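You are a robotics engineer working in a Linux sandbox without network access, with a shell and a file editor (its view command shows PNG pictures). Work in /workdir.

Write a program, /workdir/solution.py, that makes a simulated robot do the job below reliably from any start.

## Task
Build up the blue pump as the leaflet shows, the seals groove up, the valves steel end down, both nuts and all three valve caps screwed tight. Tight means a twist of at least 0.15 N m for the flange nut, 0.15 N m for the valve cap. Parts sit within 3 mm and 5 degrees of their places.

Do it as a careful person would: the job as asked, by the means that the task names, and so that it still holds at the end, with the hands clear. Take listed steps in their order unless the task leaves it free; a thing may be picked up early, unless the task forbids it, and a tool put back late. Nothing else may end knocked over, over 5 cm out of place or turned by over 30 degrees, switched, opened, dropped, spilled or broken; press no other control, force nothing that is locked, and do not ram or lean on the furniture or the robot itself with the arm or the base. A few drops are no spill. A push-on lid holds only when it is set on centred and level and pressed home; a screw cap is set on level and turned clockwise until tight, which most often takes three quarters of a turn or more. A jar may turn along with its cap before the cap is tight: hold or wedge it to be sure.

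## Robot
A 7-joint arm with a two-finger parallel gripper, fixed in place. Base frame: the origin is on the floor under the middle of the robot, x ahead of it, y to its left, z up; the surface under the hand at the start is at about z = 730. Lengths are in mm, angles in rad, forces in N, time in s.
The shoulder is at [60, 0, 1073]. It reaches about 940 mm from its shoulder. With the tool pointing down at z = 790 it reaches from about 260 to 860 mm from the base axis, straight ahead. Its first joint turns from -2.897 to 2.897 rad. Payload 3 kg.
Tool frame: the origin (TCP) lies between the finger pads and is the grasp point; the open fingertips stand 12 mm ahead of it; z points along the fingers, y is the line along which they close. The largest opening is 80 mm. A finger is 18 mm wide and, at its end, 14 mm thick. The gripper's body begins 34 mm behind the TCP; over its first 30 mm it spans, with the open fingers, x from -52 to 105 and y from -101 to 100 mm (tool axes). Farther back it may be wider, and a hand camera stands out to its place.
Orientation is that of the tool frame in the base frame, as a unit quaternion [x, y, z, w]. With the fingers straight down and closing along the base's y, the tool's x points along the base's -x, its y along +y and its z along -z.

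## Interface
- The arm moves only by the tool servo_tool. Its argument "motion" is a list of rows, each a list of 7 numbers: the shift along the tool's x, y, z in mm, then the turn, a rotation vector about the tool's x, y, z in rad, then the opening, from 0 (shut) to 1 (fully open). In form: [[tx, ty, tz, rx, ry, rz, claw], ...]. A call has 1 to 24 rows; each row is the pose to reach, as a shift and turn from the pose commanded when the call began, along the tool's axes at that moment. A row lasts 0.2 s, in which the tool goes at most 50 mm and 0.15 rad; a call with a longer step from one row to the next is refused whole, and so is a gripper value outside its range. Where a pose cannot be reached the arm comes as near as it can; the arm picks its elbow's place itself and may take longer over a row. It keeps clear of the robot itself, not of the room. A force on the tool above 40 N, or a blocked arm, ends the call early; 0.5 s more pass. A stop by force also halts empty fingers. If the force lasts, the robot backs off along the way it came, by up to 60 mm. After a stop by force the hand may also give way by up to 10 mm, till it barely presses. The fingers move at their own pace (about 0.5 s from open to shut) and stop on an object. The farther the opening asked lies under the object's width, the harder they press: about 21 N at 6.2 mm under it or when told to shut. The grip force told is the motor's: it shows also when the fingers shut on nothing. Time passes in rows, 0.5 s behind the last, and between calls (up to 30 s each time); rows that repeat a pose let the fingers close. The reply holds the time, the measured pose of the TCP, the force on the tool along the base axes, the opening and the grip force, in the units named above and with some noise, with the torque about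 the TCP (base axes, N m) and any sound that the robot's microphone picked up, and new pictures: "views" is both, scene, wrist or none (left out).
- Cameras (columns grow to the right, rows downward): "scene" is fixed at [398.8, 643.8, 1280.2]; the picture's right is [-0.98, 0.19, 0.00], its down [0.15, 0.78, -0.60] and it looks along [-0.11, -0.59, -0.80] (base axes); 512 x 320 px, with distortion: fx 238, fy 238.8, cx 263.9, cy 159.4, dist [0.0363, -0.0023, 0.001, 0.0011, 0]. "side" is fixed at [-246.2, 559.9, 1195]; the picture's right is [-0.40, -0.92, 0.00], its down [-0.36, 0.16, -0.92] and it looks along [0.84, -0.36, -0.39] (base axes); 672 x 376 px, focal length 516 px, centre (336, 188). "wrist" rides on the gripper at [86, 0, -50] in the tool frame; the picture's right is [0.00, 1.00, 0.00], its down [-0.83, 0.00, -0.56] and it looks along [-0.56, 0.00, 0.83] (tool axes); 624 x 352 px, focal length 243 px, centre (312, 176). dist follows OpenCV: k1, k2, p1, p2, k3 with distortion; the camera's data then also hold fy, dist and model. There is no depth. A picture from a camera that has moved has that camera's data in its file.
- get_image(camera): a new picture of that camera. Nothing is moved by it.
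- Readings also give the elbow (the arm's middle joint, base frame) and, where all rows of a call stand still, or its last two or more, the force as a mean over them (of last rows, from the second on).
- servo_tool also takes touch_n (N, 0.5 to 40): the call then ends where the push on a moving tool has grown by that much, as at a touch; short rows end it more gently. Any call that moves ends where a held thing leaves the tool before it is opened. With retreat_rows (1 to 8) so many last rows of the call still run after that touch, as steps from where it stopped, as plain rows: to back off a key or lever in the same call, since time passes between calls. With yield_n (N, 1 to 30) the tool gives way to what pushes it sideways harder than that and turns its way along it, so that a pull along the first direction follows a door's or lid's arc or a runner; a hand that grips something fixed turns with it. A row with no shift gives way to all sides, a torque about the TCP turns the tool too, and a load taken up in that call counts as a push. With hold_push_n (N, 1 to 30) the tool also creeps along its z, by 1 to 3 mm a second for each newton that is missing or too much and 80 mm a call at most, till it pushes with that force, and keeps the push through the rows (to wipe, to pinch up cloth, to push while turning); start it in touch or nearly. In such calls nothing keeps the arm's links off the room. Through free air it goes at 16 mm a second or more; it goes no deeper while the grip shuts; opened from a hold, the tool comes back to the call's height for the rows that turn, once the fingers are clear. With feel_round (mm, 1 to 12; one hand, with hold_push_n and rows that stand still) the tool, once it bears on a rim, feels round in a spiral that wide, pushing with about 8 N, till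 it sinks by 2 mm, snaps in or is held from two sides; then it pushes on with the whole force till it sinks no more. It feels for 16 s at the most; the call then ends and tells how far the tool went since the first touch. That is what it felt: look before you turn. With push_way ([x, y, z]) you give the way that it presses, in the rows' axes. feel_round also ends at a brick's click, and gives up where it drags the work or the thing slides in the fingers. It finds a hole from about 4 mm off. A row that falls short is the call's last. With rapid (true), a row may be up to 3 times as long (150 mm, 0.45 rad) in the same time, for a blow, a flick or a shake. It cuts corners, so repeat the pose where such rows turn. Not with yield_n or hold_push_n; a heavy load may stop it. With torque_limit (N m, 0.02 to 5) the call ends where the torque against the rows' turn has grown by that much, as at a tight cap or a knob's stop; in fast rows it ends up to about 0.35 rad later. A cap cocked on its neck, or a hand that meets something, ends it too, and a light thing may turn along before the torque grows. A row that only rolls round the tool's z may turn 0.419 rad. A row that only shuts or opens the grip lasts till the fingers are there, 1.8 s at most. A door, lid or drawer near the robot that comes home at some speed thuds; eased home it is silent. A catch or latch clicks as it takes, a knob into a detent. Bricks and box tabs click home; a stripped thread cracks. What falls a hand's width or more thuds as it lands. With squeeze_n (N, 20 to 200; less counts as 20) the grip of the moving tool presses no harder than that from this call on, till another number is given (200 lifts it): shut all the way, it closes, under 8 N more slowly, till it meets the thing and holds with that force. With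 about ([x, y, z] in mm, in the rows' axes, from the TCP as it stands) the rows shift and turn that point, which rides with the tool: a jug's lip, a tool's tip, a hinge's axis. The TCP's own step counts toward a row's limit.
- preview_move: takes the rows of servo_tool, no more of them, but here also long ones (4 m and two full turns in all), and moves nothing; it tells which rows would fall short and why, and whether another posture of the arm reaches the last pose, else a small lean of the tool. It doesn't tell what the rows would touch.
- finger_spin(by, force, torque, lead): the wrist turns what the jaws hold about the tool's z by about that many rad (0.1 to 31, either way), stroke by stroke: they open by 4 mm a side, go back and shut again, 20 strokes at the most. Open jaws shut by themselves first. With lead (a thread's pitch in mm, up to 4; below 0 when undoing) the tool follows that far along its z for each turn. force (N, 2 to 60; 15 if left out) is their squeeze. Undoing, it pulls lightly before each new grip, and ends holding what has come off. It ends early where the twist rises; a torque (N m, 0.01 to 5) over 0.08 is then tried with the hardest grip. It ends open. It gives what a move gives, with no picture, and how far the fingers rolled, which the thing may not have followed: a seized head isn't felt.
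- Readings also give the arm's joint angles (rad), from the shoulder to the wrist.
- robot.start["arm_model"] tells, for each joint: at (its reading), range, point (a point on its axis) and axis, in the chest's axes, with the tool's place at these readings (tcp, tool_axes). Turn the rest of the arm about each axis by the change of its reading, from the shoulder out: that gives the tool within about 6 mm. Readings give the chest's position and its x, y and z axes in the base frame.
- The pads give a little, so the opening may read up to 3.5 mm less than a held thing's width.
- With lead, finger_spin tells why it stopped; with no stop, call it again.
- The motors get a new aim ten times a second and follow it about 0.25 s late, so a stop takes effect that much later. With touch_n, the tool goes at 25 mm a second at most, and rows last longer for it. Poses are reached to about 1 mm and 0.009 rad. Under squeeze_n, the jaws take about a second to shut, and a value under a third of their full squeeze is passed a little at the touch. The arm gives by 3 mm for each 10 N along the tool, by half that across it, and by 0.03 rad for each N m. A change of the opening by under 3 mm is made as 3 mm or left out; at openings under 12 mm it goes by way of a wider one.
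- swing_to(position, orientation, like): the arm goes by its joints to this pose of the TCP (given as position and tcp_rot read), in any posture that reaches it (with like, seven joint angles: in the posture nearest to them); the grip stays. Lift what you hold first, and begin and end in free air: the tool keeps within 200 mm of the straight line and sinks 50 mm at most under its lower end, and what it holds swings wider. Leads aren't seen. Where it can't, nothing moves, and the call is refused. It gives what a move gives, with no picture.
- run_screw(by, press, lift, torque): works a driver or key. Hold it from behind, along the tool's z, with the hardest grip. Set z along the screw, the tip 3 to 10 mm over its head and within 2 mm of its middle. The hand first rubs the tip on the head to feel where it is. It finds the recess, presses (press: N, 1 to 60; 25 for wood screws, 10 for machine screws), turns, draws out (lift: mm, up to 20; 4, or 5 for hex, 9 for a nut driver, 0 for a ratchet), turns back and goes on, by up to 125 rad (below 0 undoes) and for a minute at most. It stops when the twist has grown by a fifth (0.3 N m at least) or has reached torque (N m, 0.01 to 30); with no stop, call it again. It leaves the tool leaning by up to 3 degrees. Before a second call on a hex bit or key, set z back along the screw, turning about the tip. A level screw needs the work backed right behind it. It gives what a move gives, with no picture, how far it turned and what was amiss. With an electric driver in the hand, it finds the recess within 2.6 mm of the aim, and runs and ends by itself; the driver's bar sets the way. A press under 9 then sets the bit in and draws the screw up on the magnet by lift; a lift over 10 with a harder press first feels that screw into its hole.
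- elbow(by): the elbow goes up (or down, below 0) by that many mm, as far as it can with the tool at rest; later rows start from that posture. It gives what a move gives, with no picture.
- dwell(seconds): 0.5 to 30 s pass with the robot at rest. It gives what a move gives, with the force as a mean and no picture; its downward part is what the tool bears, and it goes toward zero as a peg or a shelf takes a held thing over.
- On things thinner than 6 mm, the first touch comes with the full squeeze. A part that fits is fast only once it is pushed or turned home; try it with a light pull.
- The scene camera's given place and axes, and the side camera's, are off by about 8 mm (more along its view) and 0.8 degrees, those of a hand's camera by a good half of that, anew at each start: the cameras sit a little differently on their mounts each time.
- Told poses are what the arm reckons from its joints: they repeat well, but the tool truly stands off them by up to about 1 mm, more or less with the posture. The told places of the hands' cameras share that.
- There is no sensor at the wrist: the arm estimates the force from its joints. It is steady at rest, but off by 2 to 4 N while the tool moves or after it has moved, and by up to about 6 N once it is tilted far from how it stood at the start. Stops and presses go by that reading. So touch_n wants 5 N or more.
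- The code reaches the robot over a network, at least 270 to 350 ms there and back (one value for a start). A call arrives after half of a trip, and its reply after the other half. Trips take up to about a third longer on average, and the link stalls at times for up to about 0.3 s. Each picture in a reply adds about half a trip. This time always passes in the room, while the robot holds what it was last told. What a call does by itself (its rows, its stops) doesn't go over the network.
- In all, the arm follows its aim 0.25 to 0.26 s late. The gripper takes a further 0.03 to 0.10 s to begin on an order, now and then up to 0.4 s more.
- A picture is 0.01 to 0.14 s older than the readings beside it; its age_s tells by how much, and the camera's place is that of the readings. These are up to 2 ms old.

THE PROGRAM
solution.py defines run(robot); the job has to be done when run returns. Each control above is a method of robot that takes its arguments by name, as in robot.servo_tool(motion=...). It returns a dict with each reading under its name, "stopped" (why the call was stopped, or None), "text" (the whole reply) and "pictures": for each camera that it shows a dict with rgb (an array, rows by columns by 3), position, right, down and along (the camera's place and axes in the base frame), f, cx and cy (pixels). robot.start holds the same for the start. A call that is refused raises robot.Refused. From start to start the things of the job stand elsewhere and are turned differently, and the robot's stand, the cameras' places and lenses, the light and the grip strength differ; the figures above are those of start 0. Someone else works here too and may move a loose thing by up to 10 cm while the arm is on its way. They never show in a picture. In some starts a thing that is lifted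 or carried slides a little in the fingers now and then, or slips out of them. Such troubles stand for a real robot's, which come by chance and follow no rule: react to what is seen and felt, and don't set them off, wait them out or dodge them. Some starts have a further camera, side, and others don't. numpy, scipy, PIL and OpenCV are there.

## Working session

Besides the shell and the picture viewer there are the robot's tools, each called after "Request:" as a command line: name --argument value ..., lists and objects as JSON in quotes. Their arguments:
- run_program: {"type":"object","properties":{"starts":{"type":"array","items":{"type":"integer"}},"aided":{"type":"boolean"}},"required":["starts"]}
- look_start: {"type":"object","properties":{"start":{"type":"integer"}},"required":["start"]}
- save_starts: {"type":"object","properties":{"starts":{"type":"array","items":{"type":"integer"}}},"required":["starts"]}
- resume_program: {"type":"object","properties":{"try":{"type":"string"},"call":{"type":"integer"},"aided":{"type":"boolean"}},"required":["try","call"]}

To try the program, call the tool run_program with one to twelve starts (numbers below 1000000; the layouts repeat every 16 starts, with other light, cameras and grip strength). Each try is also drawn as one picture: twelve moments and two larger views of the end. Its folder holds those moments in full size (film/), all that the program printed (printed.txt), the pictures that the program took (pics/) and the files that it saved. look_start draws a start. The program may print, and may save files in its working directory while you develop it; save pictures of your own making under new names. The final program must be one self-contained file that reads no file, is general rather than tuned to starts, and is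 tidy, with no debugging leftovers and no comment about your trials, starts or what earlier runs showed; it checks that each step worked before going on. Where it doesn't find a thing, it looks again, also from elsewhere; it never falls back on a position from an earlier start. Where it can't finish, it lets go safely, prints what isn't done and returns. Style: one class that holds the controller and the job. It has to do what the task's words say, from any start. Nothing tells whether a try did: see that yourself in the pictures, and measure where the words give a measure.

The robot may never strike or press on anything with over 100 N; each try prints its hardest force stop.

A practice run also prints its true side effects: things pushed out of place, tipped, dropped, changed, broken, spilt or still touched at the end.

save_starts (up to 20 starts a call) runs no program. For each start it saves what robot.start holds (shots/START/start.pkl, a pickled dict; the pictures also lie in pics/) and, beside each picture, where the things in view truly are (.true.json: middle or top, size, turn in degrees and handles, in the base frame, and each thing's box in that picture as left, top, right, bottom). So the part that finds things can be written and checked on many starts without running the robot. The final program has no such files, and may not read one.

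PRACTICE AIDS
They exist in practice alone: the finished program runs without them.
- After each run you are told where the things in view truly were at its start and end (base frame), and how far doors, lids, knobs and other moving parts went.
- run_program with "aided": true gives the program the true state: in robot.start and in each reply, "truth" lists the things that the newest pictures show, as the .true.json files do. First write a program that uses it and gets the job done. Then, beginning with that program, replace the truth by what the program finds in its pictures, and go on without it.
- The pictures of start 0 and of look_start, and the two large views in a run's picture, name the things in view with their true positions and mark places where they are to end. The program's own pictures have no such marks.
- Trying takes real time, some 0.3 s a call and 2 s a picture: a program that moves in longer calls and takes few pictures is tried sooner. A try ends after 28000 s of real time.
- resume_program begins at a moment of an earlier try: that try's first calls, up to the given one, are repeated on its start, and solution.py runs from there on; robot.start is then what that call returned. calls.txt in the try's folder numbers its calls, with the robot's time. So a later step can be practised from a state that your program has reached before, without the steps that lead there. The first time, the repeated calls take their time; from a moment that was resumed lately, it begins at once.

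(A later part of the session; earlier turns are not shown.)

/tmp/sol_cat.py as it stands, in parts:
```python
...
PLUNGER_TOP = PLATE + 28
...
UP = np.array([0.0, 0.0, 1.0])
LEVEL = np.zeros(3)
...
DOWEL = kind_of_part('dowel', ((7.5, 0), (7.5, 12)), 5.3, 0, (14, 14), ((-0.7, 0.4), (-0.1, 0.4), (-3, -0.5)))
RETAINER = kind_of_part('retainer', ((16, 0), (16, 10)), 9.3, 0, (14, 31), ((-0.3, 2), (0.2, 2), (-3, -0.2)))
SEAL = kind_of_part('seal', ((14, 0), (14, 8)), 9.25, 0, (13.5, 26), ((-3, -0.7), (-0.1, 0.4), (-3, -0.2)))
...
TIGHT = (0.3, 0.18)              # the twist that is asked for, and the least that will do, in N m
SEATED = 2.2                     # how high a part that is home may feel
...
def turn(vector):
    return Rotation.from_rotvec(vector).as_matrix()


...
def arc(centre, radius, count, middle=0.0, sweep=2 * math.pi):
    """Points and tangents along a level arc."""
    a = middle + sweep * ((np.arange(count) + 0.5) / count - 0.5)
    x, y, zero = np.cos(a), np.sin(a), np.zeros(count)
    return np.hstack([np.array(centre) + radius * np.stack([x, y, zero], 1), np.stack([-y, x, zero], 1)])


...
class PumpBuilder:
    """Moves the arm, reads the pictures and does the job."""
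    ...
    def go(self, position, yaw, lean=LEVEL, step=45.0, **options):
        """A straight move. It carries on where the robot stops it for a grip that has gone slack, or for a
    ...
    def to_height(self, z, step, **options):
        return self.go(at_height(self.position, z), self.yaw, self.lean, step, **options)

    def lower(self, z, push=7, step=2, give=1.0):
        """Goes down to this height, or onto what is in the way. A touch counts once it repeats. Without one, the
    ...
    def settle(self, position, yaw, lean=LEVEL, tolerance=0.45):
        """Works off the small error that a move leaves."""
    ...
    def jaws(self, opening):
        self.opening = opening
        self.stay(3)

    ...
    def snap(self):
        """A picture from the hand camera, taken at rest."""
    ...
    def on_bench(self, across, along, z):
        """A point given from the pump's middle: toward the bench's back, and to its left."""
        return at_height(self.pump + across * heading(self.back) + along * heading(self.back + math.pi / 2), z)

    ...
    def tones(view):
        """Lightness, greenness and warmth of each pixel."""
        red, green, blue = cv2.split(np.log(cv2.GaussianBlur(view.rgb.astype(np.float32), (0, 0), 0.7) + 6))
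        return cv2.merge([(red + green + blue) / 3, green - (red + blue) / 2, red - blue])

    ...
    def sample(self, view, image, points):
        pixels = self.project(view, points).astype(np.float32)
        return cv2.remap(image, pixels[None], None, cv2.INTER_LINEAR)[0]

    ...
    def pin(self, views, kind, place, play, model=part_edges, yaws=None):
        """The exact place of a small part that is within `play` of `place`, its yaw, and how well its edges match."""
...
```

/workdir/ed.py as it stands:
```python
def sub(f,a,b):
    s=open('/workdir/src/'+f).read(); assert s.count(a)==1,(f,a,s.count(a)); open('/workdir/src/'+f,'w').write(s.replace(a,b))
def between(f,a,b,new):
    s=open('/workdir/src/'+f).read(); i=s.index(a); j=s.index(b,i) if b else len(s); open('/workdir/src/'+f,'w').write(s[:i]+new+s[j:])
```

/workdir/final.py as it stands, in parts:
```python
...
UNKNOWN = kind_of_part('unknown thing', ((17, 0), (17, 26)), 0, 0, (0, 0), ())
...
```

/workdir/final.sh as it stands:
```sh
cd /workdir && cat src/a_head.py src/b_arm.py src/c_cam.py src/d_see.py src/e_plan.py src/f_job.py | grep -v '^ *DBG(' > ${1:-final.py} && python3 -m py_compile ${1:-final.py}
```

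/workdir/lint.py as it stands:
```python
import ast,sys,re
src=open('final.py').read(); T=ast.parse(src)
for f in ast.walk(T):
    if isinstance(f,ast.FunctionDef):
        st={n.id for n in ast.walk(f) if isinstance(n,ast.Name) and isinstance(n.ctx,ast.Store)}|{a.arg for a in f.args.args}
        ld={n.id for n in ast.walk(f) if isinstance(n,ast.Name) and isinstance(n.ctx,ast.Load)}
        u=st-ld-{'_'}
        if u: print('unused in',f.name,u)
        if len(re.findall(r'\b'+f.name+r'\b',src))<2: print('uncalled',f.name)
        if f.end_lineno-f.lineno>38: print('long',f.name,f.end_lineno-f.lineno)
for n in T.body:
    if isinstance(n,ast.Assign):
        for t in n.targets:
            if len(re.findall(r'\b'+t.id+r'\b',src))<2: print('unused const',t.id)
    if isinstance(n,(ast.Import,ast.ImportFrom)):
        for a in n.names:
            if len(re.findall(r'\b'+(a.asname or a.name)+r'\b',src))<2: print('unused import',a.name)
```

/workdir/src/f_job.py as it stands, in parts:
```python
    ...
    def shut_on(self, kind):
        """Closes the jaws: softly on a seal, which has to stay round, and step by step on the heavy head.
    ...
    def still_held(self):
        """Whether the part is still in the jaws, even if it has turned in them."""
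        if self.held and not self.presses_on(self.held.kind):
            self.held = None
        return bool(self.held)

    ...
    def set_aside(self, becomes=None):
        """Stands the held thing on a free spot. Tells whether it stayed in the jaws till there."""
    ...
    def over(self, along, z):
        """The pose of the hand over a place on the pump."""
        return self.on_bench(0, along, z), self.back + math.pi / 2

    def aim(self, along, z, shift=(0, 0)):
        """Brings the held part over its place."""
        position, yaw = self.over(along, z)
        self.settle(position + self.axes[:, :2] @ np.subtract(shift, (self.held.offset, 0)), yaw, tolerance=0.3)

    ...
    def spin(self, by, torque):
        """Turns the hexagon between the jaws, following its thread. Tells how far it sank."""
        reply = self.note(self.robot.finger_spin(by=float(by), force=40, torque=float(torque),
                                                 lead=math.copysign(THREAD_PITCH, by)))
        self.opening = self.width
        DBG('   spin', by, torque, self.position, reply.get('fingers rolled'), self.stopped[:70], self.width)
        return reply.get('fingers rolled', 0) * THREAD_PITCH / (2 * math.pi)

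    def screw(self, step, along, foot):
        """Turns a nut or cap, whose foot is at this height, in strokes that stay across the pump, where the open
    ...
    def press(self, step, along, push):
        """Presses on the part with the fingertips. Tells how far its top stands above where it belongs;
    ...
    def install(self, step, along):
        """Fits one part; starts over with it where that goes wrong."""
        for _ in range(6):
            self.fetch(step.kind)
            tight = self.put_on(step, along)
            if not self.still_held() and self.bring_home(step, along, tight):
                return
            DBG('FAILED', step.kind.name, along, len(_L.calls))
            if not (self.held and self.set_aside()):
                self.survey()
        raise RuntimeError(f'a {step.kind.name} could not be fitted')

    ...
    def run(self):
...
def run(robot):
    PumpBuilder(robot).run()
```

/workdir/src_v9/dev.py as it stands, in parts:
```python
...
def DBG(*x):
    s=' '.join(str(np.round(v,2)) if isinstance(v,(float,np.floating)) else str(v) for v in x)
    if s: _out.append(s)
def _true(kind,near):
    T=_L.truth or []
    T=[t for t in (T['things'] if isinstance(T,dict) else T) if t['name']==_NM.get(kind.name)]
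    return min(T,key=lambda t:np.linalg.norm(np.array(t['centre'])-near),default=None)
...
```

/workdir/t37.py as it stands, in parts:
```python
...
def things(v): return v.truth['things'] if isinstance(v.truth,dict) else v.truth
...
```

```bash
cd /workdir; cat > t67.py <<'EOF'
from ed import *
between('f_job.py','    def seen_home(','    def press(','''    def look_at(self, step, along):
        """A picture of a place on the pump, taken from right above it."""
        self.opening = step.kind.grip_width + 13
        self.go(*self.over(along, max(self.position[2], step.seat + 75)), step=15)
        return self.snap()

    def seen_home(self, step, along):
        strength = self.pin([self.look_at(step, along)], step.kind, self.on_bench(0, along, step.seat), 1)[2]
        DBG('  seen', strength)
        return strength > 0.3

    def seen_askew(self, step, along):
        """Whether a seal hangs askew on its plunger, where it hides part of the bright top."""
        view, top = self.look_at(step, along), arc(self.on_bench(0, along, PLUNGER_TOP), 6.5, 24)[:, :3]
        hidden = np.mean(self.sample(view, self.tones(view), top)[:, 0] < self.mat[0] - 0.6)
        DBG('  askew', len(_L.calls) - 1, hidden)
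        return hidden > 0.25

''')
between('f_job.py','    def take_back(','    def install(','''    def take_back(self, step, along, proud):
        """Lifts a part off that stands on its place but is not home. Tells whether it came along."""
        kind = step.kind
        self.jaws(kind.grip_width + 16)
        self.settle(*self.over(along, self.position[2]))
        self.lower(step.seat + proud + kind.grip_height)
        height = self.position[2] - step.seat - proud
        if kind.flats:
            self.spin(-31, 3 * TIGHT[0])
        if self.shut_on(kind):
            self.held = SimpleNamespace(kind=kind, height=height, turned=math.pi / 2, offset=0.0,
                                        grip=SimpleNamespace(lean=LEVEL, opening=kind.grip_width + 13))
            if any(self.to_height(step.rim + height + 25, 3, touch_n=25) for _ in range(2)) and self.still_held():
                return True
        self.held = None
        self.jaws(kind.grip_width + 13)
        return False

    def bring_home(self, step, along, tight):
        """Tells whether a part is home on this place. Presses or screws it on where it is not yet, and takes it
        back where that does not help. A seal that hangs askew is not pressed, since that would jam it."""
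        kind = step.kind
        falls_home = kind is DOWEL or kind is RETAINER
        for attempt in range(9):
            if falls_home and self.seen_home(step, along):
                return True
            if kind is SEAL and self.seen_askew(step, along):
                if self.take_back(step, along, SEAL.height):
                    return False
                continue
            proud = self.press(step, along, step.push + 5 * bool(attempt))
            if proud is None:
                return falls_home and self.seen_home(step, along)
            if proud < SEATED and (not self.seen_askew(step, along) if kind is SEAL else tight or not kind.flats):
                return True
            if attempt % 3 == 2:
                if self.take_back(step, along, proud):
                    return False
            elif kind.flats:
                self.jaws(kind.grip_width + 13)
                tight = self.screw(step, along, step.seat + proud)
        raise RuntimeError(f'a {kind.name} is stuck on its place')

''')
EOF
python3 t67.py; cat > x/cock.py <<'EOF'
class Job(PumpBuilder):
    def slip_on(self, step, along):
        self.spoilt+=1
        if self.spoilt>2: return PumpBuilder.slip_on(self,step,along)
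        g=np.random.default_rng(int(self.position[0]*1000)%100000)
        a=g.uniform(0,2*math.pi); r=g.uniform(2.2,3.6)
        shift=(r*math.cos(a),r*math.sin(a))
        DBG('SHIFT',np.round(shift,1))
        z = step.rim + self.held.height + 1.2
        self.to_height(z + 1, 5)
        self.aim(along, z, shift)
        self.to_height(self.position[2] - 5, 6)
        self.lower(step.release + self.held.height)
    def tell(self,tag,along):
        t=_true(SEAL,self.position if tag!='LOOK' else self.on_bench(0,along,812))
        DBG(tag,len(_L.calls)-1,along,t and (np.array(t['centre'])-self.on_bench(0,along,808))@turn(self.back*UP),t and t['tilt'])
    def seen_askew(self,step,along):
        if len(_L.calls)>290: raise RuntimeError('time')
        ok=PumpBuilder.seen_askew(self,step,along); self.tell('LOOK',along); return ok
    def take_back(self,step,along,proud):
        r=PumpBuilder.take_back(self,step,along,proud); self.snap(); self.tell(f'TOOK {r} {self.width} {self.squeeze}',along); return r
    def survey(self,views=()):
        if self.surveys and len(_L.calls)>230: raise RuntimeError('time')
        PumpBuilder.survey(self,views)
    def install(self,step,along):
        if len(self.to_do)<=15: raise RuntimeError('done')
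        PumpBuilder.install(self,step,along)
def _run(robot):
    job=Job(robot); job.spoilt=0; k=int(job.position[0]*10)%3; T=job.to_do
    job.to_do=[T[2+k],T[5+k]]+[x for i,x in enumerate(T) if i not in(2+k,5+k)]; job.run()
EOF
sh mkx.sh x/cock.py
```

```text
(no output)
```

Request:
run_program --starts '[152,153,154,157,160,161,162,164]' --aided true

```text
start 152: the program ran to its end; ended at 502 s after 313 calls; force stops 0; side effects: none; picture: runs/067_start152/film.png
truly, at the start (base frame, mm): alloy pump head middle [316.0, 345.0, 755.0], turned -66.0 degrees; hollow dowel middle [473.0, 531.0, 736.0], turned 74.0 degrees; hollow dowel middle [379.0, 600.0, 736.0], turned -83.0 degrees; seal retainer middle [296.0, 558.0, 735.0], turned 2.0 degrees; cup seal middle [280.0, 242.0, 734.0], turned 20.0 degrees; cage valve middle [456.0, 194.0, 742.0], turned -56.0 degrees; seal retainer middle [177.0, 463.0, 735.0], turned -155.0 degrees; cup seal middle [541.0, 493.0, 734.0], turned -45.0 degrees; cage valve middle [411.0, 253.0, 742.0], turned -133.0 degrees; seal retainer middle [108.0, 493.0, 735.0], turned -161.0 degrees; cup seal middle [413.0, 540.0, 734.0], turned 3.0 degrees; cage valve middle [580.0, 371.0, 742.0], turned 137.0 degrees; flange nut middle [579.0, 441.0, 737.0], turned -172.0 degrees; flange nut middle [548.0, 263.0, 737.0], turned -146.0 degrees; valve cap middle [419.0, 162.0, 739.0], turned -64.0 degrees; valve cap middle [457.0, 286.0, 739.0], turned -104.0 degrees
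truly, at the end (base frame, mm): alloy pump head middle [316.0, 345.0, 755.0], turned -66.0 degrees; hollow dowel middle [473.0, 531.0, 736.0], turned 74.0 degrees; hollow dowel middle [379.0, 600.0, 736.0], turned -83.0 degrees; seal retainer middle [296.0, 558.0, 735.0], turned 2.0 degrees; cup seal middle [545.0, 463.0, 734.0], turned 94.0 degrees; cage valve middle [456.0, 194.0, 742.0], turned -56.0 degrees; seal retainer middle [471.0, 371.0, 799.0], turned -141.0 degrees; cup seal middle [541.0, 493.0, 734.0], turned -45.0 degrees; cage valve middle [411.0, 253.0, 742.0], turned -133.0 degrees; seal retainer middle [86.0, 473.0, 735.0], turned -163.0 degrees; cup seal middle [467.0, 374.0, 821.0], turned 80.0 degrees; cage valve middle [580.0, 371.0, 742.0], turned 137.0 degrees; flange nut middle [579.0, 441.0, 737.0], turned -172.0 degrees; flange nut middle [548.0, 263.0, 737.0], turned -146.0 degrees; valve cap middle [419.0, 162.0, 739.0], turned -64.0 degrees; valve cap middle [457.0, 286.0, 739.0], turned -104.0 degrees
Stopped, since time. Not fitted: 2 x dowel, 2 x retainer, 3 x seal, 1 x head, 2 x nut, 3 x valve, 3 x cap.

start 153: the program ran to its end; ended at 196 s after 134 calls; force stops 0; side effects: none; picture: runs/067_start153/film.png
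truly, at the start (base frame, mm): alloy pump head middle [304.0, 409.0, 755.0], turned -175.0 degrees; hollow dowel middle [84.0, 612.0, 736.0], turned -134.0 degrees; hollow dowel middle [80.0, 512.0, 736.0], turned -94.0 degrees; seal retainer middle [161.0, 442.0, 735.0], turned 177.0 degrees; cup seal middle [128.0, 366.0, 734.0], turned 111.0 degrees; cage valve middle [521.0, 496.0, 742.0], turned 13.0 degrees; seal retainer middle [282.0, 477.0, 735.0], turned -177.0 degrees; cup seal middle [120.0, 543.0, 734.0], turned -1.0 degrees; cage valve middle [507.0, 441.0, 742.0], turned 64.0 degrees; seal retainer middle [358.0, 655.0, 735.0], turned -93.0 degrees; cup seal middle [224.0, 685.0, 734.0], turned -109.0 degrees; cage valve middle [415.0, 643.0, 742.0], turned -107.0 degrees; flange nut middle [464.0, 629.0, 737.0], turned 132.0 degrees; flange nut middle [304.0, 657.0, 737.0], turned 124.0 degrees; valve cap middle [582.0, 451.0, 739.0], turned -62.0 degrees; valve cap middle [426.0, 472.0, 739.0], turned 18.0 degrees
truly, at the end (base frame, mm): alloy pump head middle [304.0, 409.0, 755.0], turned -175.0 degrees; hollow dowel middle [84.0, 612.0, 736.0], turned -134.0 degrees; hollow dowel middle [80.0, 512.0, 736.0], turned -94.0 degrees; seal retainer middle [320.0, 545.0, 799.0], turned 177.0 degrees; cup seal middle [320.0, 545.0, 808.0], turned 142.0 degrees; cage valve middle [521.0, 496.0, 742.0], turned 13.0 degrees; seal retainer middle [282.0, 477.0, 735.0], turned -177.0 degrees; cup seal middle [120.0, 543.0, 734.0], turned -1.0 degrees; cage valve middle [507.0, 441.0, 742.0], turned 64.0 degrees; seal retainer middle [358.0, 655.0, 735.0], turned -93.0 degrees; cup seal middle [224.0, 685.0, 734.0], turned -109.0 degrees; cage valve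 middle [415.0, 643.0, 742.0], turned -107.0 degrees; flange nut middle [464.0, 629.0, 737.0], turned 132.0 degrees; flange nut middle [304.0, 657.0, 737.0], turned 124.0 degrees; valve cap middle [582.0, 451.0, 739.0], turned -62.0 degrees; valve cap middle [426.0, 472.0, 739.0], turned 18.0 degrees
Stopped, since done. Not fitted: 2 x dowel, 2 x retainer, 2 x seal, 1 x head, 2 x nut, 3 x valve, 3 x cap.

start 154: the program ran to its end; ended at 447 s after 294 calls; force stops 0; side effects: none; picture: runs/067_start154/film.png
truly, at the start (base frame, mm): alloy pump head middle [446.0, -134.0, 755.0], turned -95.0 degrees; hollow dowel middle [455.0, 92.0, 736.0], turned 12.0 degrees; hollow dowel middle [373.0, -117.0, 736.0], turned -102.0 degrees; seal retainer middle [374.0, -203.0, 735.0], turned -5.0 degrees; cup seal middle [376.0, -9.0, 734.0], turned 70.0 degrees; cage valve middle [434.0, -311.0, 742.0], turned -93.0 degrees; seal retainer middle [627.0, -257.0, 735.0], turned 148.0 degrees; cup seal middle [665.0, -75.0, 734.0], turned 161.0 degrees; cage valve middle [508.0, -319.0, 742.0], turned -30.0 degrees; seal retainer middle [661.0, -135.0, 735.0], turned -41.0 degrees; cup seal middle [654.0, -19.0, 734.0], turned -177.0 degrees; cage valve middle [650.0, -309.0, 742.0], turned -75.0 degrees; flange nut middle [654.0, -197.0, 737.0], turned -175.0 degrees; flange nut middle [744.0, -459.0, 737.0], turned -17.0 degrees; valve cap middle [354.0, -398.0, 739.0], turned -8.0 degrees; valve cap middle [415.0, -425.0, 739.0], turned -95.0 degrees
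truly, at the end (base frame, mm): alloy pump head middle [446.0, -134.0, 755.0], turned -95.0 degrees; hollow dowel middle [455.0, 92.0, 736.0], turned 12.0 degrees; hollow dowel middle [373.0, -117.0, 736.0], turned -102.0 degrees; seal retainer middle [545.0, -120.0, 799.0], turned 85.0 degrees; cup seal middle [376.0, -9.0, 734.0], turned 70.0 degrees; cage valve middle [434.0, -311.0, 742.0], turned -93.0 degrees; cup seal middle [665.0, -75.0, 734.0], turned 161.0 degrees; cage valve middle [508.0, -319.0, 742.0], turned -30.0 degrees; seal retainer middle [661.0, -135.0, 735.0], turned -41.0 degrees; cup seal middle [550.0, -120.0, 820.0], turned -179.0 degrees; flange nut middle [654.0, -197.0, 737.0], turned -175.0 degrees; flange nut middle [744.0, -459.0, 737.0], turned -17.0 degrees; valve cap middle [354.0, -398.0, 739.0], turned -8.0 degrees; valve cap middle [415.0, -425.0, 739.0], turned -95.0 degrees; valve cap middle [550.0, -380.0, 739.0], turned 59.0 degrees; leaflet middle [855.0, -205.0, 863.0], turned -97.0 degrees
Stopped, since time. Not fitted: 2 x dowel, 2 x retainer, 3 x seal, 1 x head, 2 x nut, 3 x valve, 3 x cap.

start 157: the program ran to its end; ended at 399 s after 250 calls; force stops 0; side effects: none; picture: runs/067_start157/film.png
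truly, at the start (base frame, mm): alloy pump head middle [326.0, 271.0, 755.0], turned -42.0 degrees; hollow dowel middle [544.0, 312.0, 736.0], turned 15.0 degrees; hollow dowel middle [318.0, 363.0, 736.0], turned -180.0 degrees; seal retainer middle [157.0, 407.0, 735.0], turned -63.0 degrees; cup seal middle [54.0, 439.0, 734.0], turned -47.0 degrees; cage valve middle [502.0, 150.0, 742.0], turned -15.0 degrees; seal retainer middle [319.0, 675.0, 735.0], turned 178.0 degrees; cup seal middle [288.0, 623.0, 734.0], turned 138.0 degrees; cage valve middle [490.0, 223.0, 742.0], turned -20.0 degrees; seal retainer middle [258.0, 471.0, 735.0], turned 151.0 degrees; cup seal middle [412.0, 578.0, 734.0], turned 106.0 degrees; cage valve middle [551.0, 233.0, 742.0], turned -4.0 degrees; flange nut middle [538.0, 99.0, 737.0], turned 40.0 degrees; flange nut middle [598.0, 369.0, 737.0], turned -28.0 degrees; valve cap middle [347.0, 149.0, 739.0], turned -122.0 degrees; valve cap middle [587.0, 199.0, 739.0], turned 43.0 degrees
truly, at the end (base frame, mm): alloy pump head middle [326.0, 271.0, 755.0], turned -42.0 degrees; hollow dowel middle [318.0, 363.0, 736.0], turned -180.0 degrees; seal retainer middle [364.0, 407.0, 799.0], turned -49.0 degrees; cup seal middle [164.0, 474.0, 734.0], turned -31.0 degrees; cage valve middle [502.0, 150.0, 742.0], turned -15.0 degrees; seal retainer middle [319.0, 675.0, 735.0], turned 178.0 degrees; cup seal middle [452.0, 490.0, 744.0], turned -134.0 degrees; cage valve middle [490.0, 223.0, 742.0], turned -20.0 degrees; seal retainer middle [258.0, 471.0, 735.0], turned 151.0 degrees; cup seal middle [412.0, 578.0, 734.0], turned 106.0 degrees; cage valve middle [551.0, 233.0, 742.0], turned -4.0 degrees; flange nut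 middle [538.0, 99.0, 737.0], turned 40.0 degrees; flange nut middle [598.0, 369.0, 737.0], turned -28.0 degrees; valve cap middle [347.0, 149.0, 739.0], turned -122.0 degrees; valve cap middle [587.0, 199.0, 739.0], turned 43.0 degrees; valve cap middle [416.0, 477.0, 739.0], turned -91.0 degrees
Stopped, since time. Not fitted: 2 x dowel, 2 x retainer, 3 x seal, 1 x head, 2 x nut, 3 x valve, 3 x cap.

start 160: the program ran to its end; ended at 459 s after 303 calls; force stops 0; side effects: none; picture: runs/067_start160/film.png
truly, at the start (base frame, mm): alloy pump head middle [457.0, 164.0, 755.0], turned -46.0 degrees; hollow dowel middle [700.0, 425.0, 736.0], turned 68.0 degrees; hollow dowel middle [496.0, 572.0, 736.0], turned 25.0 degrees; seal retainer middle [376.0, 527.0, 735.0], turned 139.0 degrees; cup seal middle [410.0, 332.0, 734.0], turned 84.0 degrees; cage valve middle [583.0, 69.0, 742.0], turned 85.0 degrees; seal retainer middle [649.0, 455.0, 735.0], turned -154.0 degrees; cup seal middle [449.0, 431.0, 734.0], turned -127.0 degrees; cage valve middle [576.0, 180.0, 742.0], turned -40.0 degrees; seal retainer middle [467.0, 278.0, 735.0], turned -30.0 degrees; cup seal middle [534.0, 522.0, 734.0], turned -101.0 degrees; cage valve middle [717.0, 342.0, 742.0], turned 15.0 degrees; flange nut middle [750.0, 303.0, 737.0], turned 44.0 degrees; flange nut middle [771.0, 248.0, 737.0], turned -51.0 degrees; valve cap middle [613.0, 14.0, 739.0], turned 90.0 degrees; valve cap middle [689.0, 112.0, 739.0], turned -22.0 degrees
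truly, at the end (base frame, mm): alloy pump head middle [457.0, 164.0, 755.0], turned -46.0 degrees; hollow dowel middle [700.0, 425.0, 736.0], turned 68.0 degrees; hollow dowel middle [496.0, 572.0, 736.0], turned 25.0 degrees; seal retainer middle [376.0, 527.0, 735.0], turned 139.0 degrees; cup seal middle [608.0, 296.0, 820.0], turned 138.0 degrees; cage valve middle [583.0, 69.0, 742.0], turned 85.0 degrees; seal retainer middle [649.0, 455.0, 735.0], turned -154.0 degrees; cup seal middle [449.0, 431.0, 734.0], turned -127.0 degrees; cage valve middle [576.0, 180.0, 742.0], turned -40.0 degrees; seal retainer middle [612.0, 301.0, 799.0], turned 39.0 degrees; cup seal middle [534.0, 522.0, 734.0], turned -101.0 degrees; cage valve middle [717.0, 342.0, 742.0], turned 15.0 degrees; flange nut middle [750.0, 303.0, 737.0], turned 44.0 degrees; flange nut middle [771.0, 248.0, 737.0], turned -51.0 degrees; valve cap middle [613.0, 14.0, 739.0], turned 90.0 degrees; valve cap middle [689.0, 112.0, 739.0], turned -22.0 degrees
Stopped, since time. Not fitted: 2 x dowel, 2 x retainer, 3 x seal, 1 x head, 2 x nut, 3 x valve, 3 x cap.

start 161: the program ran to its end; ended at 359 s after 233 calls; force stops 0; side effects: none; picture: runs/067_start161/film.png
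truly, at the start (base frame, mm): alloy pump head middle [484.0, -130.0, 755.0], turned 79.0 degrees; hollow dowel middle [572.0, 179.0, 736.0], turned 87.0 degrees; hollow dowel middle [471.0, 6.0, 736.0], turned -151.0 degrees; seal retainer middle [492.0, 94.0, 735.0], turned -165.0 degrees; cup seal middle [397.0, -13.0, 734.0], turned -1.0 degrees; cage valve middle [637.0, -318.0, 742.0], turned -132.0 degrees; seal retainer middle [400.0, 221.0, 735.0], turned -44.0 degrees; cup seal middle [713.0, 252.0, 734.0], turned 155.0 degrees; seal retainer middle [685.0, 79.0, 735.0], turned 40.0 degrees; cup seal middle [618.0, 194.0, 734.0], turned 13.0 degrees; cage valve middle [706.0, -166.0, 742.0], turned -68.0 degrees; flange nut middle [775.0, -242.0, 737.0], turned -50.0 degrees; flange nut middle [705.0, -10.0, 737.0], turned -148.0 degrees; valve cap middle [609.0, -255.0, 739.0], turned -133.0 degrees; valve cap middle [700.0, -62.0, 739.0], turned -178.0 degrees; castor middle [487.0, 312.0, 763.0], turned -82.0 degrees
truly, at the end (base frame, mm): alloy pump head middle [484.0, -130.0, 755.0], turned 79.0 degrees; hollow dowel middle [572.0, 179.0, 736.0], turned 87.0 degrees; hollow dowel middle [471.0, 6.0, 736.0], turned -151.0 degrees; seal retainer middle [492.0, 94.0, 735.0], turned -165.0 degrees; cup seal middle [397.0, -13.0, 734.0], turned -1.0 degrees; cage valve middle [637.0, -318.0, 742.0], turned -132.0 degrees; seal retainer middle [595.0, -70.0, 799.0], turned -35.0 degrees; cup seal middle [713.0, 252.0, 734.0], turned 155.0 degrees; seal retainer middle [685.0, 79.0, 735.0], turned 40.0 degrees; cup seal middle [595.0, -70.0, 808.0], turned 54.0 degrees; cage valve middle [706.0, -166.0, 742.0], turned -68.0 degrees; flange nut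 middle [775.0, -242.0, 737.0], turned -50.0 degrees; flange nut middle [705.0, -10.0, 737.0], turned -148.0 degrees; valve cap middle [609.0, -255.0, 739.0], turned -133.0 degrees; valve cap middle [700.0, -62.0, 739.0], turned -178.0 degrees; leaflet middle [884.0, 10.0, 863.0], turned -94.0 degrees
Stopped, since done. Not fitted: 2 x dowel, 2 x retainer, 2 x seal, 1 x head, 2 x nut, 3 x valve, 3 x cap.

start 162: the program ran to its end; ended at 411 s after 264 calls; force stops 1, the hardest at 40 N; side effects: none; picture: runs/067_start162/film.png
truly, at the start (base frame, mm): alloy pump head middle [336.0, -422.0, 755.0], turned 62.0 degrees; hollow dowel middle [620.0, -505.0, 736.0], turned 34.0 degrees; hollow dowel middle [441.0, -273.0, 736.0], turned -43.0 degrees; seal retainer middle [444.0, -600.0, 735.0], turned -122.0 degrees; cup seal middle [475.0, -147.0, 734.0], turned 62.0 degrees; cage valve middle [239.0, -390.0, 742.0], turned -163.0 degrees; seal retainer middle [723.0, -527.0, 735.0], turned -122.0 degrees; cup seal middle [559.0, -478.0, 734.0], turned 42.0 degrees; cage valve middle [233.0, -630.0, 742.0], turned -140.0 degrees; seal retainer middle [496.0, -523.0, 735.0], turned 70.0 degrees; cup seal middle [582.0, -411.0, 734.0], turned -46.0 degrees; cage valve middle [327.0, -689.0, 742.0], turned -80.0 degrees; flange nut middle [517.0, -592.0, 737.0], turned -62.0 degrees; flange nut middle [142.0, -692.0, 737.0], turned 78.0 degrees; valve cap middle [305.0, -328.0, 739.0], turned 5.0 degrees; valve cap middle [235.0, -717.0, 739.0], turned 170.0 degrees
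truly, at the end (base frame, mm): alloy pump head middle [336.0, -422.0, 755.0], turned 62.0 degrees; hollow dowel middle [620.0, -505.0, 736.0], turned 34.0 degrees; hollow dowel middle [441.0, -273.0, 736.0], turned -43.0 degrees; seal retainer middle [442.0, -470.0, 799.0], turned 168.0 degrees; cup seal middle [442.0, -470.0, 808.0], turned 85.0 degrees; cage valve middle [239.0, -390.0, 742.0], turned -163.0 degrees; seal retainer middle [723.0, -527.0, 735.0], turned -122.0 degrees; cup seal middle [559.0, -478.0, 734.0], turned 42.0 degrees; cage valve middle [233.0, -630.0, 742.0], turned -140.0 degrees; seal retainer middle [496.0, -523.0, 735.0], turned 70.0 degrees; cup seal middle [582.0, -411.0, 734.0], turned -46.0 degrees; cage valve middle [327.0, -689.0, 742.0], turned -80.0 degrees; flange nut middle [517.0, -592.0, 737.0], turned -62.0 degrees; flange nut middle [142.0, -692.0, 737.0], turned 78.0 degrees; valve cap middle [305.0, -328.0, 739.0], turned 5.0 degrees; valve cap middle [235.0, -717.0, 739.0], turned 170.0 degrees
Stopped, since done. Not fitted: 2 x dowel, 2 x retainer, 2 x seal, 1 x head, 2 x nut, 3 x valve, 3 x cap.

start 164: the program ran to its end; ended at 446 s after 273 calls; force stops 0; side effects: none; picture: runs/067_start164/film.png
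truly, at the start (base frame, mm): alloy pump head middle [396.0, 318.0, 755.0], turned 122.0 degrees; hollow dowel middle [252.0, 416.0, 736.0], turned 127.0 degrees; hollow dowel middle [330.0, 658.0, 736.0], turned 168.0 degrees; seal retainer middle [179.0, 390.0, 735.0], turned -42.0 degrees; cup seal middle [326.0, 243.0, 734.0], turned 125.0 degrees; cage valve middle [487.0, 69.0, 742.0], turned -158.0 degrees; seal retainer middle [480.0, 544.0, 735.0], turned 160.0 degrees; cup seal middle [512.0, 480.0, 734.0], turned -98.0 degrees; cage valve middle [442.0, 143.0, 742.0], turned -130.0 degrees; seal retainer middle [333.0, 521.0, 735.0], turned 14.0 degrees; cup seal middle [388.0, 601.0, 734.0], turned -88.0 degrees; cage valve middle [633.0, 290.0, 742.0], turned -38.0 degrees; flange nut middle [769.0, 303.0, 737.0], turned -59.0 degrees; flange nut middle [705.0, 285.0, 737.0], turned 131.0 degrees; valve cap middle [386.0, 194.0, 739.0], turned -123.0 degrees; valve cap middle [558.0, 53.0, 739.0], turned 10.0 degrees
truly, at the end (base frame, mm): alloy pump head middle [396.0, 318.0, 755.0], turned 122.0 degrees; hollow dowel middle [252.0, 416.0, 736.0], turned 127.0 degrees; hollow dowel middle [330.0, 658.0, 736.0], turned 168.0 degrees; seal retainer middle [435.0, 407.0, 799.0], turned -27.0 degrees; cup seal middle [435.0, 407.0, 808.0], turned -160.0 degrees; cage valve middle [487.0, 69.0, 742.0], turned -158.0 degrees; seal retainer middle [480.0, 544.0, 735.0], turned 160.0 degrees; cup seal middle [512.0, 480.0, 734.0], turned -98.0 degrees; cage valve middle [442.0, 143.0, 742.0], turned -130.0 degrees; seal retainer middle [333.0, 521.0, 735.0], turned 14.0 degrees; cup seal middle [464.0, 642.0, 734.0], turned -87.0 degrees; cage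 valve middle [633.0, 290.0, 742.0], turned -38.0 degrees; flange nut middle [769.0, 303.0, 737.0], turned -59.0 degrees; flange nut middle [705.0, 285.0, 737.0], turned 131.0 degrees; valve cap middle [386.0, 194.0, 739.0], turned -123.0 degrees; valve cap middle [558.0, 53.0, 739.0], turned 10.0 degrees
Stopped, since done. Not fitted: 2 x dowel, 2 x retainer, 2 x seal, 1 x head, 2 x nut, 3 x valve, 3 x cap.
```

```bash
cd /workdir; for r in runs/067_*; do echo == $r; grep -E "SHIFT|LOOK|  press|TOOK|  askew|FAILED|limit|FITTED seal|refind seal|MISSED" $r/out.txt | sed -n '/SHIFT/,$p' | cut -c1-150 | awk '/  askew/{s=$3;next} /LOOK/{print $0,"hidden",s;next} {print}' | head -24; done
```

```text
== runs/067_start152
SHIFT [0.1 2.5]
LOOK 194 -50.0 [-2.7   1.52 13.  ] 36 hidden 0.54
TOOK False 39.2 0.1 208 -50.0 [118.2  12.2 -74. ] 0
LOOK 210 -50.0 [118.2  12.2 -74. ] 0 hidden 0.0
  press None
FAILED seal -50.0 220
  refind seal [0.62 0.74] str 0.77 share 0.9 true [413.0, 540.0, 734.0] yaw 3.0 tilt 0 z [730.0, 738.0] est [413.27 540.28]
  refind seal [-0.88 -0.14] str 0.82 share 0.82 true [194.0, 391.0, 734.0] yaw 113.0 tilt 0 z [730.0, 738.0] est [193.6  391.43]
SHIFT [-3.4 -0.5]
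== runs/067_start153
SHIFT [1.1 3.1]
LOOK 107 0.0 [-3.42 -1.15 13.  ] 40 hidden 0.71
TOOK False 39.3 0.0 121 0.0 [ 0.58 -0.15  0.  ] 0
LOOK 123 0.0 [ 0.58 -0.15  0.  ] 0 hidden 0.0
  press -1.5
LOOK 132 0.0 [ 0.58 -0.15  0.  ] 0 hidden 0.0
FITTED seal 0.0 site [319.85 544.41] true [320.0, 545.0, 808.0] yaw 142.0 tilt 0 z [804.0, 812.0] t None
== runs/067_start154
SHIFT [-0.7  2.5]
LOOK 115 50.0 [-2.76  2.46 13.  ] 37 hidden 0.58
TOOK True 26.2 0.8 127 50.0 [ 1.24  1.46 41.  ] 4
FAILED seal 50.0 128
  refind seal [ 0.32 -1.14] str 0.76 share 0.81 true [366.0, -271.0, 734.0] yaw 109.0 tilt 0 z [730.0, 738.0] est [ 365.22 -271.64]
SHIFT [ 0.4 -3.2]
LOOK 164 50.0 [ 5.24 -0.53 12.  ] 47 hidden 0.62
TOOK False 39.1 0.1 183 50.0 [ 7.24  0.47 11.  ] 57
LOOK 185 50.0 [ 7.24  0.47 11.  ] 57 hidden 0.29
TOOK False 39.1 0.0 203 50.0 [ 6.24  0.47 11.  ] 55
LOOK 205 50.0 [ 6.24  0.47 11.  ] 55 hidden 0.29
TOOK False 39.1 0.2 224 50.0 [ 6.24  0.47 12.  ] 52
LOOK 226 50.0 [ 6.24  0.47 12.  ] 52 hidden 0.42
TOOK False 39.4 0.0 240 50.0 [ 6.24  0.47 12.  ] 51
LOOK 242 50.0 [ 6.24  0.47 12.  ] 51 hidden 0.46
TOOK False 38.4 0.0 260 50.0 [ 6.24  0.47 12.  ] 51
LOOK 262 50.0 [ 6.24  0.47 12.  ] 51 hidden 0.46
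TOOK False 38.4 0.1 277 50.0 [ 6.24  0.47 12.  ] 52
LOOK 279 50.0 [ 6.24  0.47 12.  ] 52 hidden 0.46
TOOK False 38.8 0.0 293 50.0 [ 5.24  0.47 12.  ] 51
== runs/067_start157
SHIFT [ 1.3 -3. ]
LOOK 115 50.0 [ 4.61 -0.69 12.  ] 48 hidden 0.75
TOOK False 39.5 0.0 129 50.0 [ 3.9   0.02 12.  ] 42
LOOK 131 50.0 [ 3.9   0.02 12.  ] 42 hidden 0.62
TOOK True 26.0 2.0 139 50.0 [-0.34 -0.01 40.  ] 12
FAILED seal 50.0 140
  refind seal [-0.59  0.89] str 0.8 share 0.94 true [288.0, 623.0, 734.0] yaw 138.0 tilt 0 z [730.0, 738.0] est [289.66 622.86]
SHIFT [1.4 3.2]
LOOK 179 50.0 [-3.16 -1.45 13.  ] 37 hidden 0.54
TOOK False 38.6 0.0 193 50.0 [120.58  -1.3  -64.  ] 90
LOOK 195 50.0 [120.58  -1.3  -64.  ] 90 hidden 0.0
  press None
FAILED seal 50.0 203
  refind seal [-2.5   4.13] str 0.12 share 0.13 true [183.0, 445.0, 734.0] yaw -26.0 tilt 0 z [730.0, 738.0] est [209.   405.13]
== runs/067_start160
SHIFT [-1.5  2.5]
LOOK 115 -50.0 [-2.25  6.32 10.  ] 63 hidden 0.67
TOOK True 26.2 1.9 123 -50.0 [ 0.59  4.91 43.  ] 54
FAILED seal -50.0 124
  refind seal [0.53 0.6 ] str 0.82 share 0.93 true [433.0, 307.0, 734.0] yaw 86.0 tilt 0 z [730.0, 738.0] est [433.03 307.5 ]
SHIFT [-1.2  3.1]
LOOK 160 -50.0 [-7.89  0.65 10.  ] 62 hidden 0.54
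TOOK False 38.8 0.1 174 -50.0 [-6.47 -0.76 11.  ] 56
LOOK 176 -50.0 [-6.47 -0.76 11.  ] 56 hidden 0.5
TOOK False 38.8 0.0 193 -50.0 [-5.77 -1.47 11.  ] 54
LOOK 195 -50.0 [-5.77 -1.47 11.  ] 54 hidden 0.54
TOOK False 38.8 0.1 211 -50.0 [-5.77 -1.47 12.  ] 52
LOOK 213 -50.0 [-5.77 -1.47 12.  ] 52 hidden 0.54
TOOK False 39.2 0.1 227 -50.0 [-5.77 -1.47 12.  ] 52
LOOK 229 -50.0 [-5.77 -1.47 12.  ] 52 hidden 0.54
TOOK False 39.5 0.0 248 -50.0 [-5.77 -1.47 12.  ] 52
LOOK 250 -50.0 [-5.77 -1.47 12.  ] 52 hidden 0.58
TOOK False 38.5 0.0 265 -50.0 [-5.77 -1.47 12.  ] 53
LOOK 267 -50.0 [-5.77 -1.47 12.  ] 53 hidden 0.58
TOOK False 38.8 0.0 281 -50.0 [-5.77 -1.47 12.  ] 52
LOOK 283 -50.0 [-5.77 -1.47 12.  ] 52 hidden 0.58
TOOK False 39.2 0.1 302 -50.0 [-5.77 -1.47 12.  ] 52
== runs/067_start161
SHIFT [2.3 1.2]
LOOK 121 0.0 [ 0.63 -3.24 13.  ] 32 hidden 0.46
TOOK True 27.5 6.0 134 0.0 [ 0.63 -3.24 48.  ] 32
FAILED seal 0.0 135
  refind seal [0.24 0.35] str 0.83 share 0.94 true [415.0, 142.0, 734.0] yaw 30.0 tilt 0 z [730.0, 738.0] est [414.14 141.95]
SHIFT [ 1.7 -1.6]
LOOK 175 0.0 [ 2.62 -6.24 11.  ] 56 hidden 0.88
TOOK True 27.9 8.2 183 0.0 [ 0.62 -5.24 45.  ] 46
FAILED seal 0.0 184
  refind seal [-2.55 -2.29] str 0.82 share 0.88 true [414.0, 139.0, 734.0] yaw 26.0 tilt 0 z [730.0, 738.0] est [412.95 139.11]
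LOOK 222 0.0 [ 0.63 -1.24 12.  ] 14 hidden 0.0
  press -1.7
LOOK 231 0.0 [ 0.63 -0.24  0.  ] 0 hidden 0.0
FITTED seal 0.0 site [594.37 -69.76] true [595.0, -70.0, 808.0] yaw 54.0 tilt 0 z [804.0, 812.0] t None
== runs/067_start162
SHIFT [ 3.4 -0.5]
LOOK 112 50.0 [ 0.7  -7.19 11.  ] 60 hidden 1.0
TOOK True 27.6 6.4 120 50.0 [-0.   -6.48 47.  ] 57
FAILED seal 50.0 121
  refind seal [ 2. -3.] str 0.07 share 0.0 true [154.0, -481.0, 734.0] yaw 11.0 tilt 0 z [730.0, 738.0] est [ 210.3 -467.6]
  refind seal [-0.03 -0.19] str 0.8 share 0.9 true [150.0, -483.0, 734.0] yaw 11.0 tilt 0 z [730.0, 738.0] est [ 149.8  -482.73]
SHIFT [-1.1  2.6]
LOOK 204 50.0 [-2.82  0.59 13.  ] 32 hidden 0.46
TOOK True 26.2 1.3 212 50.0 [ 0.01  0.59 41.  ] 4
FAILED seal 50.0 213
  !! 223 [208.8, -462.8, 742.3] 39.3 stopped in row 1: the force on the tool passed its limit at 40 N (the 
  refind seal [ 0.24 -0.95] str 0.79 share 0.91 true [209.0, -465.0, 734.0] yaw 40.0 tilt 0 z [730.0, 738.0] est [ 208.64 -464.85]
LOOK 253 50.0 [ 0.01  0.59 12.  ] 12 hidden 0.17
  press -1.3
LOOK 262 50.0 [0.01 0.59 0.  ] 0 hidden 0.0
FITTED seal 50.0 site [ 441.58 -470.41] true [442.0, -470.0, 808.0] yaw 85.0 tilt 0 z [804.0, 812.0] t None
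== runs/067_start164
SHIFT [-2.3  1.2]
LOOK 165 50.0 [-1.19  1.58 13.  ] 26 hidden 0.62
TOOK True 28.1 6.2 173 50.0 [ 0.22  1.58 49.  ] 26
FAILED seal 50.0 174
  refind seal [ 0.57 -1.15] str 0.79 share 0.9 true [307.0, 279.0, 734.0] yaw 117.0 tilt 0 z [730.0, 738.0] est [307.77 279.05]
SHIFT [1.9 2.1]
LOOK 212 50.0 [-1.2  -4.07 12.  ] 43 hidden 0.58
TOOK True 28.1 6.2 220 50.0 [-0.49 -4.78 47.  ] 42
FAILED seal 50.0 221
  refind seal [ 0.67 -0.74] str 0.76 share 0.91 true [307.0, 281.0, 734.0] yaw 114.0 tilt 0 z [730.0, 738.0] est [307.27 280.66]
LOOK 259 50.0 [-0.49 -0.54 12.  ] 11 hidden 0.0
  press -1.2
LOOK 271 50.0 [0.22 0.17 0.  ] 0 hidden 0.0
FITTED seal 50.0 site [434.96 406.72] true [435.0, 407.0, 808.0] yaw -160.0 tilt 0 z [804.0, 812.0] t None
```

```bash
cd /workdir; sed -n '/def identify/,/def side_shadows/p;/def missing/,$p' src/d_see.py; cat > t68.py <<'EOF'
from ed import *
sub('f_job.py','''    def take_back(self, step, along, proud):
        """Lifts a part off that stands on its place but is not home. Tells whether it came along."""
''','''    def take_back(self, step, along, proud, across=0):
        """Lifts a part off that stands on its place but is not home. Tells whether it came along."""
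''')
sub('f_job.py','''        self.settle(*self.over(along, self.position[2]))
        self.lower(step.seat + proud + kind.grip_height)
''','''        self.settle(self.on_bench(across, along, self.position[2]), self.over(along, 0)[1])
        self.lower(step.seat + proud + kind.grip_height)
''')
sub('f_job.py','''self.take_back(step, along, SEAL.height):''','''self.take_back(step, along, SEAL.height, (0, 0, 3, -3)[attempt % 4]):''')
sub('f_job.py','''            if not (self.held and self.set_aside()):
                self.survey()
''','''            if self.held:
                self.set_aside()
            self.survey()
''')
sub('f_job.py','''        """Whether a seal hangs askew on its plunger, where it hides part of the bright top."""''','''        """Whether a seal hangs askew on its plunger, where it hides part of the bright top."""''')
sub('f_job.py','return hidden > 0.25','return hidden > 0.22')
EOF
python3 t68.py; sh final.sh; python3 lint.py; cp -r src src_v10; sh final.sh solution.py; cmp final.py solution.py; wc solution.py; grep -nE "DBG|_L\b|open\(|truth|TR\(|INHAND" solution.py; sed -n '/def look_at/,/def build/p' solution.py
```

```text
    def identify(self, views, place):
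        """What stands at this place, going by its outline, its edges and its colours."""
        thing = SimpleNamespace(kind=UNKNOWN, place=place, yaw=0.0, score=1.42)
        views = self.witnesses(views, place)
        matches = [(*self.outline_match(views, place, kind), kind)
                   for kind in (DOWEL, RETAINER, SEAL, NUT, VALVE, CAP, JET)] if views else []
        most = max([gain for gain, _, _ in matches] + [100])
        for gain, spot, kind in matches:
            if gain < 0.75 * most:
                continue
            spot, yaw, _, share = self.pin(views[:4], kind, spot, 3) if kind is not JET else (spot, 0, 0, 0.55)
            rim = self.top_tone(views, spot, kind, (kind.rings[-1][0] + kind.bore) / 2)
            looks = np.array([rim[0], rim[2], self.top_tone(views, spot, kind, 2)[0]])
            score = gain / most + share - 2 * abs(looks - np.clip(looks, *kind.looks.T)).sum()
            if score > thing.score:
                thing = SimpleNamespace(kind=kind, place=spot, yaw=yaw, score=score)
        return thing

    @staticmethod
    def side_shadows(big, across, along):
    def missing(self, kind):
        return sum(step.kind is kind for step, _ in self.to_do)

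    def lacking(self, kind):
        """How many parts of this kind are still to be fitted but not known to lie on the bench."""
        return self.missing(kind) - sum(thing.kind.name == kind.name for thing in self.things)

    def read_bench(self, views):
        """Lists the loose things that these views show and maps the rest. At first the parts stand as they were
        laid out; what turns up later may have fallen, and counts as unknown till it is seen from near by."""
        for view in views:
            self.uncover(view)
        first = self.tape is None
        if first:
            self.learn_tape(views)
        head = None if self.head_on else self.find_head(views)
        for view in views:
            self.hide_tape(view)
            if head:
                self.cover(view, solids_of(head.kind), head.place, head.yaw)
        self.map_bench(views)
        known = [thing for thing in self.things if thing.kind.grip_width and not thing.kind.big]
        self.things = known + [head] * bool(head)
        places = [place for place in self.blobs(views, self.bench)
                  if all(math.dist(place, thing.place) > 14 for thing in known)]
        for thing in sorted((self.identify(views, place) for place in places), key=lambda thing: -thing.score):
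            if thing.kind is not JET and not (first and self.lacking(thing.kind) > 0):
                thing.kind = UNKNOWN
            if first and not thing.kind.grip_width:
                self.passed_over.append(thing.place)
            self.things.append(thing)
        DBG(THINGS(self))

unused in head_edges {'eye'}
unused in lying_edges {'eye'}
uncalled __init__
long fit 51
 1725 11608 94085 solution.py
    def look_at(self, step, along):
        """A picture of a place on the pump, taken from right above it."""
        self.opening = step.kind.grip_width + 13
        self.go(*self.over(along, max(self.position[2], step.seat + 75)), step=15)
        return self.snap()

    def seen_home(self, step, along):
        strength = self.pin([self.look_at(step, along)], step.kind, self.on_bench(0, along, step.seat), 1)[2]
        return strength > 0.3

    def seen_askew(self, step, along):
        """Whether a seal hangs askew on its plunger, where it hides part of the bright top."""
        view, top = self.look_at(step, along), arc(self.on_bench(0, along, PLUNGER_TOP), 6.5, 24)[:, :3]
        hidden = np.mean(self.sample(view, self.tones(view), top)[:, 0] < self.mat[0] - 0.6)
        return hidden > 0.22

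    def press(self, step, along, push):
        """Presses on the part with the fingertips. Tells how far its top stands above where it belongs;
        None if they meet nothing."""
        home = step.seat + step.kind.height + FINGERTIP
        lowest = max(home - 4.5, step.release + step.kind.grip_height - 1)
        self.to_height(max(self.position[2], step.rim + step.kind.height + FINGERTIP + 6), 8)
        self.opening = step.probe
        self.go(*self.over(along, self.position[2]))
        self.stay(2)
        self.settle(*self.over(along, self.position[2]))
        self.lower(lowest + 8, push)
        self.lower(lowest, push, 1, max(1, home + 0.5 - lowest))
        proud = self.position[2] - home if self.position[2] > lowest + 1.3 else None
        self.to_height(self.position[2] + 10, 5)
        return proud

    def take_back(self, step, along, proud, across=0):
        """Lifts a part off that stands on its place but is not home. Tells whether it came along."""
        kind = step.kind
        self.jaws(kind.grip_width + 16)
        self.settle(self.on_bench(across, along, self.position[2]), self.over(along, 0)[1])
        self.lower(step.seat + proud + kind.grip_height)
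        height = self.position[2] - step.seat - proud
        if kind.flats:
            self.spin(-31, 3 * TIGHT[0])
        if self.shut_on(kind):
            self.held = SimpleNamespace(kind=kind, height=height, turned=math.pi / 2, offset=0.0,
                                        grip=SimpleNamespace(lean=LEVEL, opening=kind.grip_width + 13))
            if any(self.to_height(step.rim + height + 25, 3, touch_n=25) for _ in range(2)) and self.still_held():
                return True
        self.held = None
        self.jaws(kind.grip_width + 13)
        return False

    def bring_home(self, step, along, tight):
        """Tells whether a part is home on this place. Presses or screws it on where it is not yet, and takes it
        back where that does not help. A seal that hangs askew is not pressed, since that would jam it."""
        kind = step.kind
        falls_home = kind is DOWEL or kind is RETAINER
        for attempt in range(9):
            if falls_home and self.seen_home(step, along):
                return True
            if kind is SEAL and self.seen_askew(step, along):
                if self.take_back(step, along, SEAL.height, (0, 0, 3, -3)[attempt % 4]):
                    return False
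                continue
            proud = self.press(step, along, step.push + 5 * bool(attempt))
            if proud is None:
                return falls_home and self.seen_home(step, along)
            if proud < SEATED and (not self.seen_askew(step, along) if kind is SEAL else tight or not kind.flats):
                return True
            if attempt % 3 == 2:
                if self.take_back(step, along, proud):
                    return False
            elif kind.flats:
                self.jaws(kind.grip_width + 13)
                tight = self.screw(step, along, step.seat + proud)
        raise RuntimeError(f'a {kind.name} is stuck on its place')

    def install(self, step, along):
        """Fits one part; starts over with it where that goes wrong."""
        for _ in range(6):
            self.fetch(step.kind)
            tight = self.put_on(step, along)
            if not self.still_held() and self.bring_home(step, along, tight):
                return
            if self.held:
                self.set_aside()
            self.survey()
        raise RuntimeError(f'a {step.kind.name} could not be fitted')

    def build(self):
```

```bash
cd /workdir; python3 - <<'EOF'
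from ed import *
sub('f_job.py','''            if self.held:
                self.set_aside()
            self.survey()
''','''            if self.held and self.set_aside() and step.kind is SEAL:
                self.things[-1].kind = UNKNOWN    # one that hung askew may have rolled over
            self.survey()
''')
EOF
sh final.sh; python3 lint.py; rm -r src_v10; cp -r src src_v10; sh final.sh solution.py; cmp final.py solution.py; python3 -m py_compile solution.py; awk 'length>120' solution.py
```

```text
unused in head_edges {'eye'}
unused in lying_edges {'eye'}
uncalled __init__
long fit 51
```

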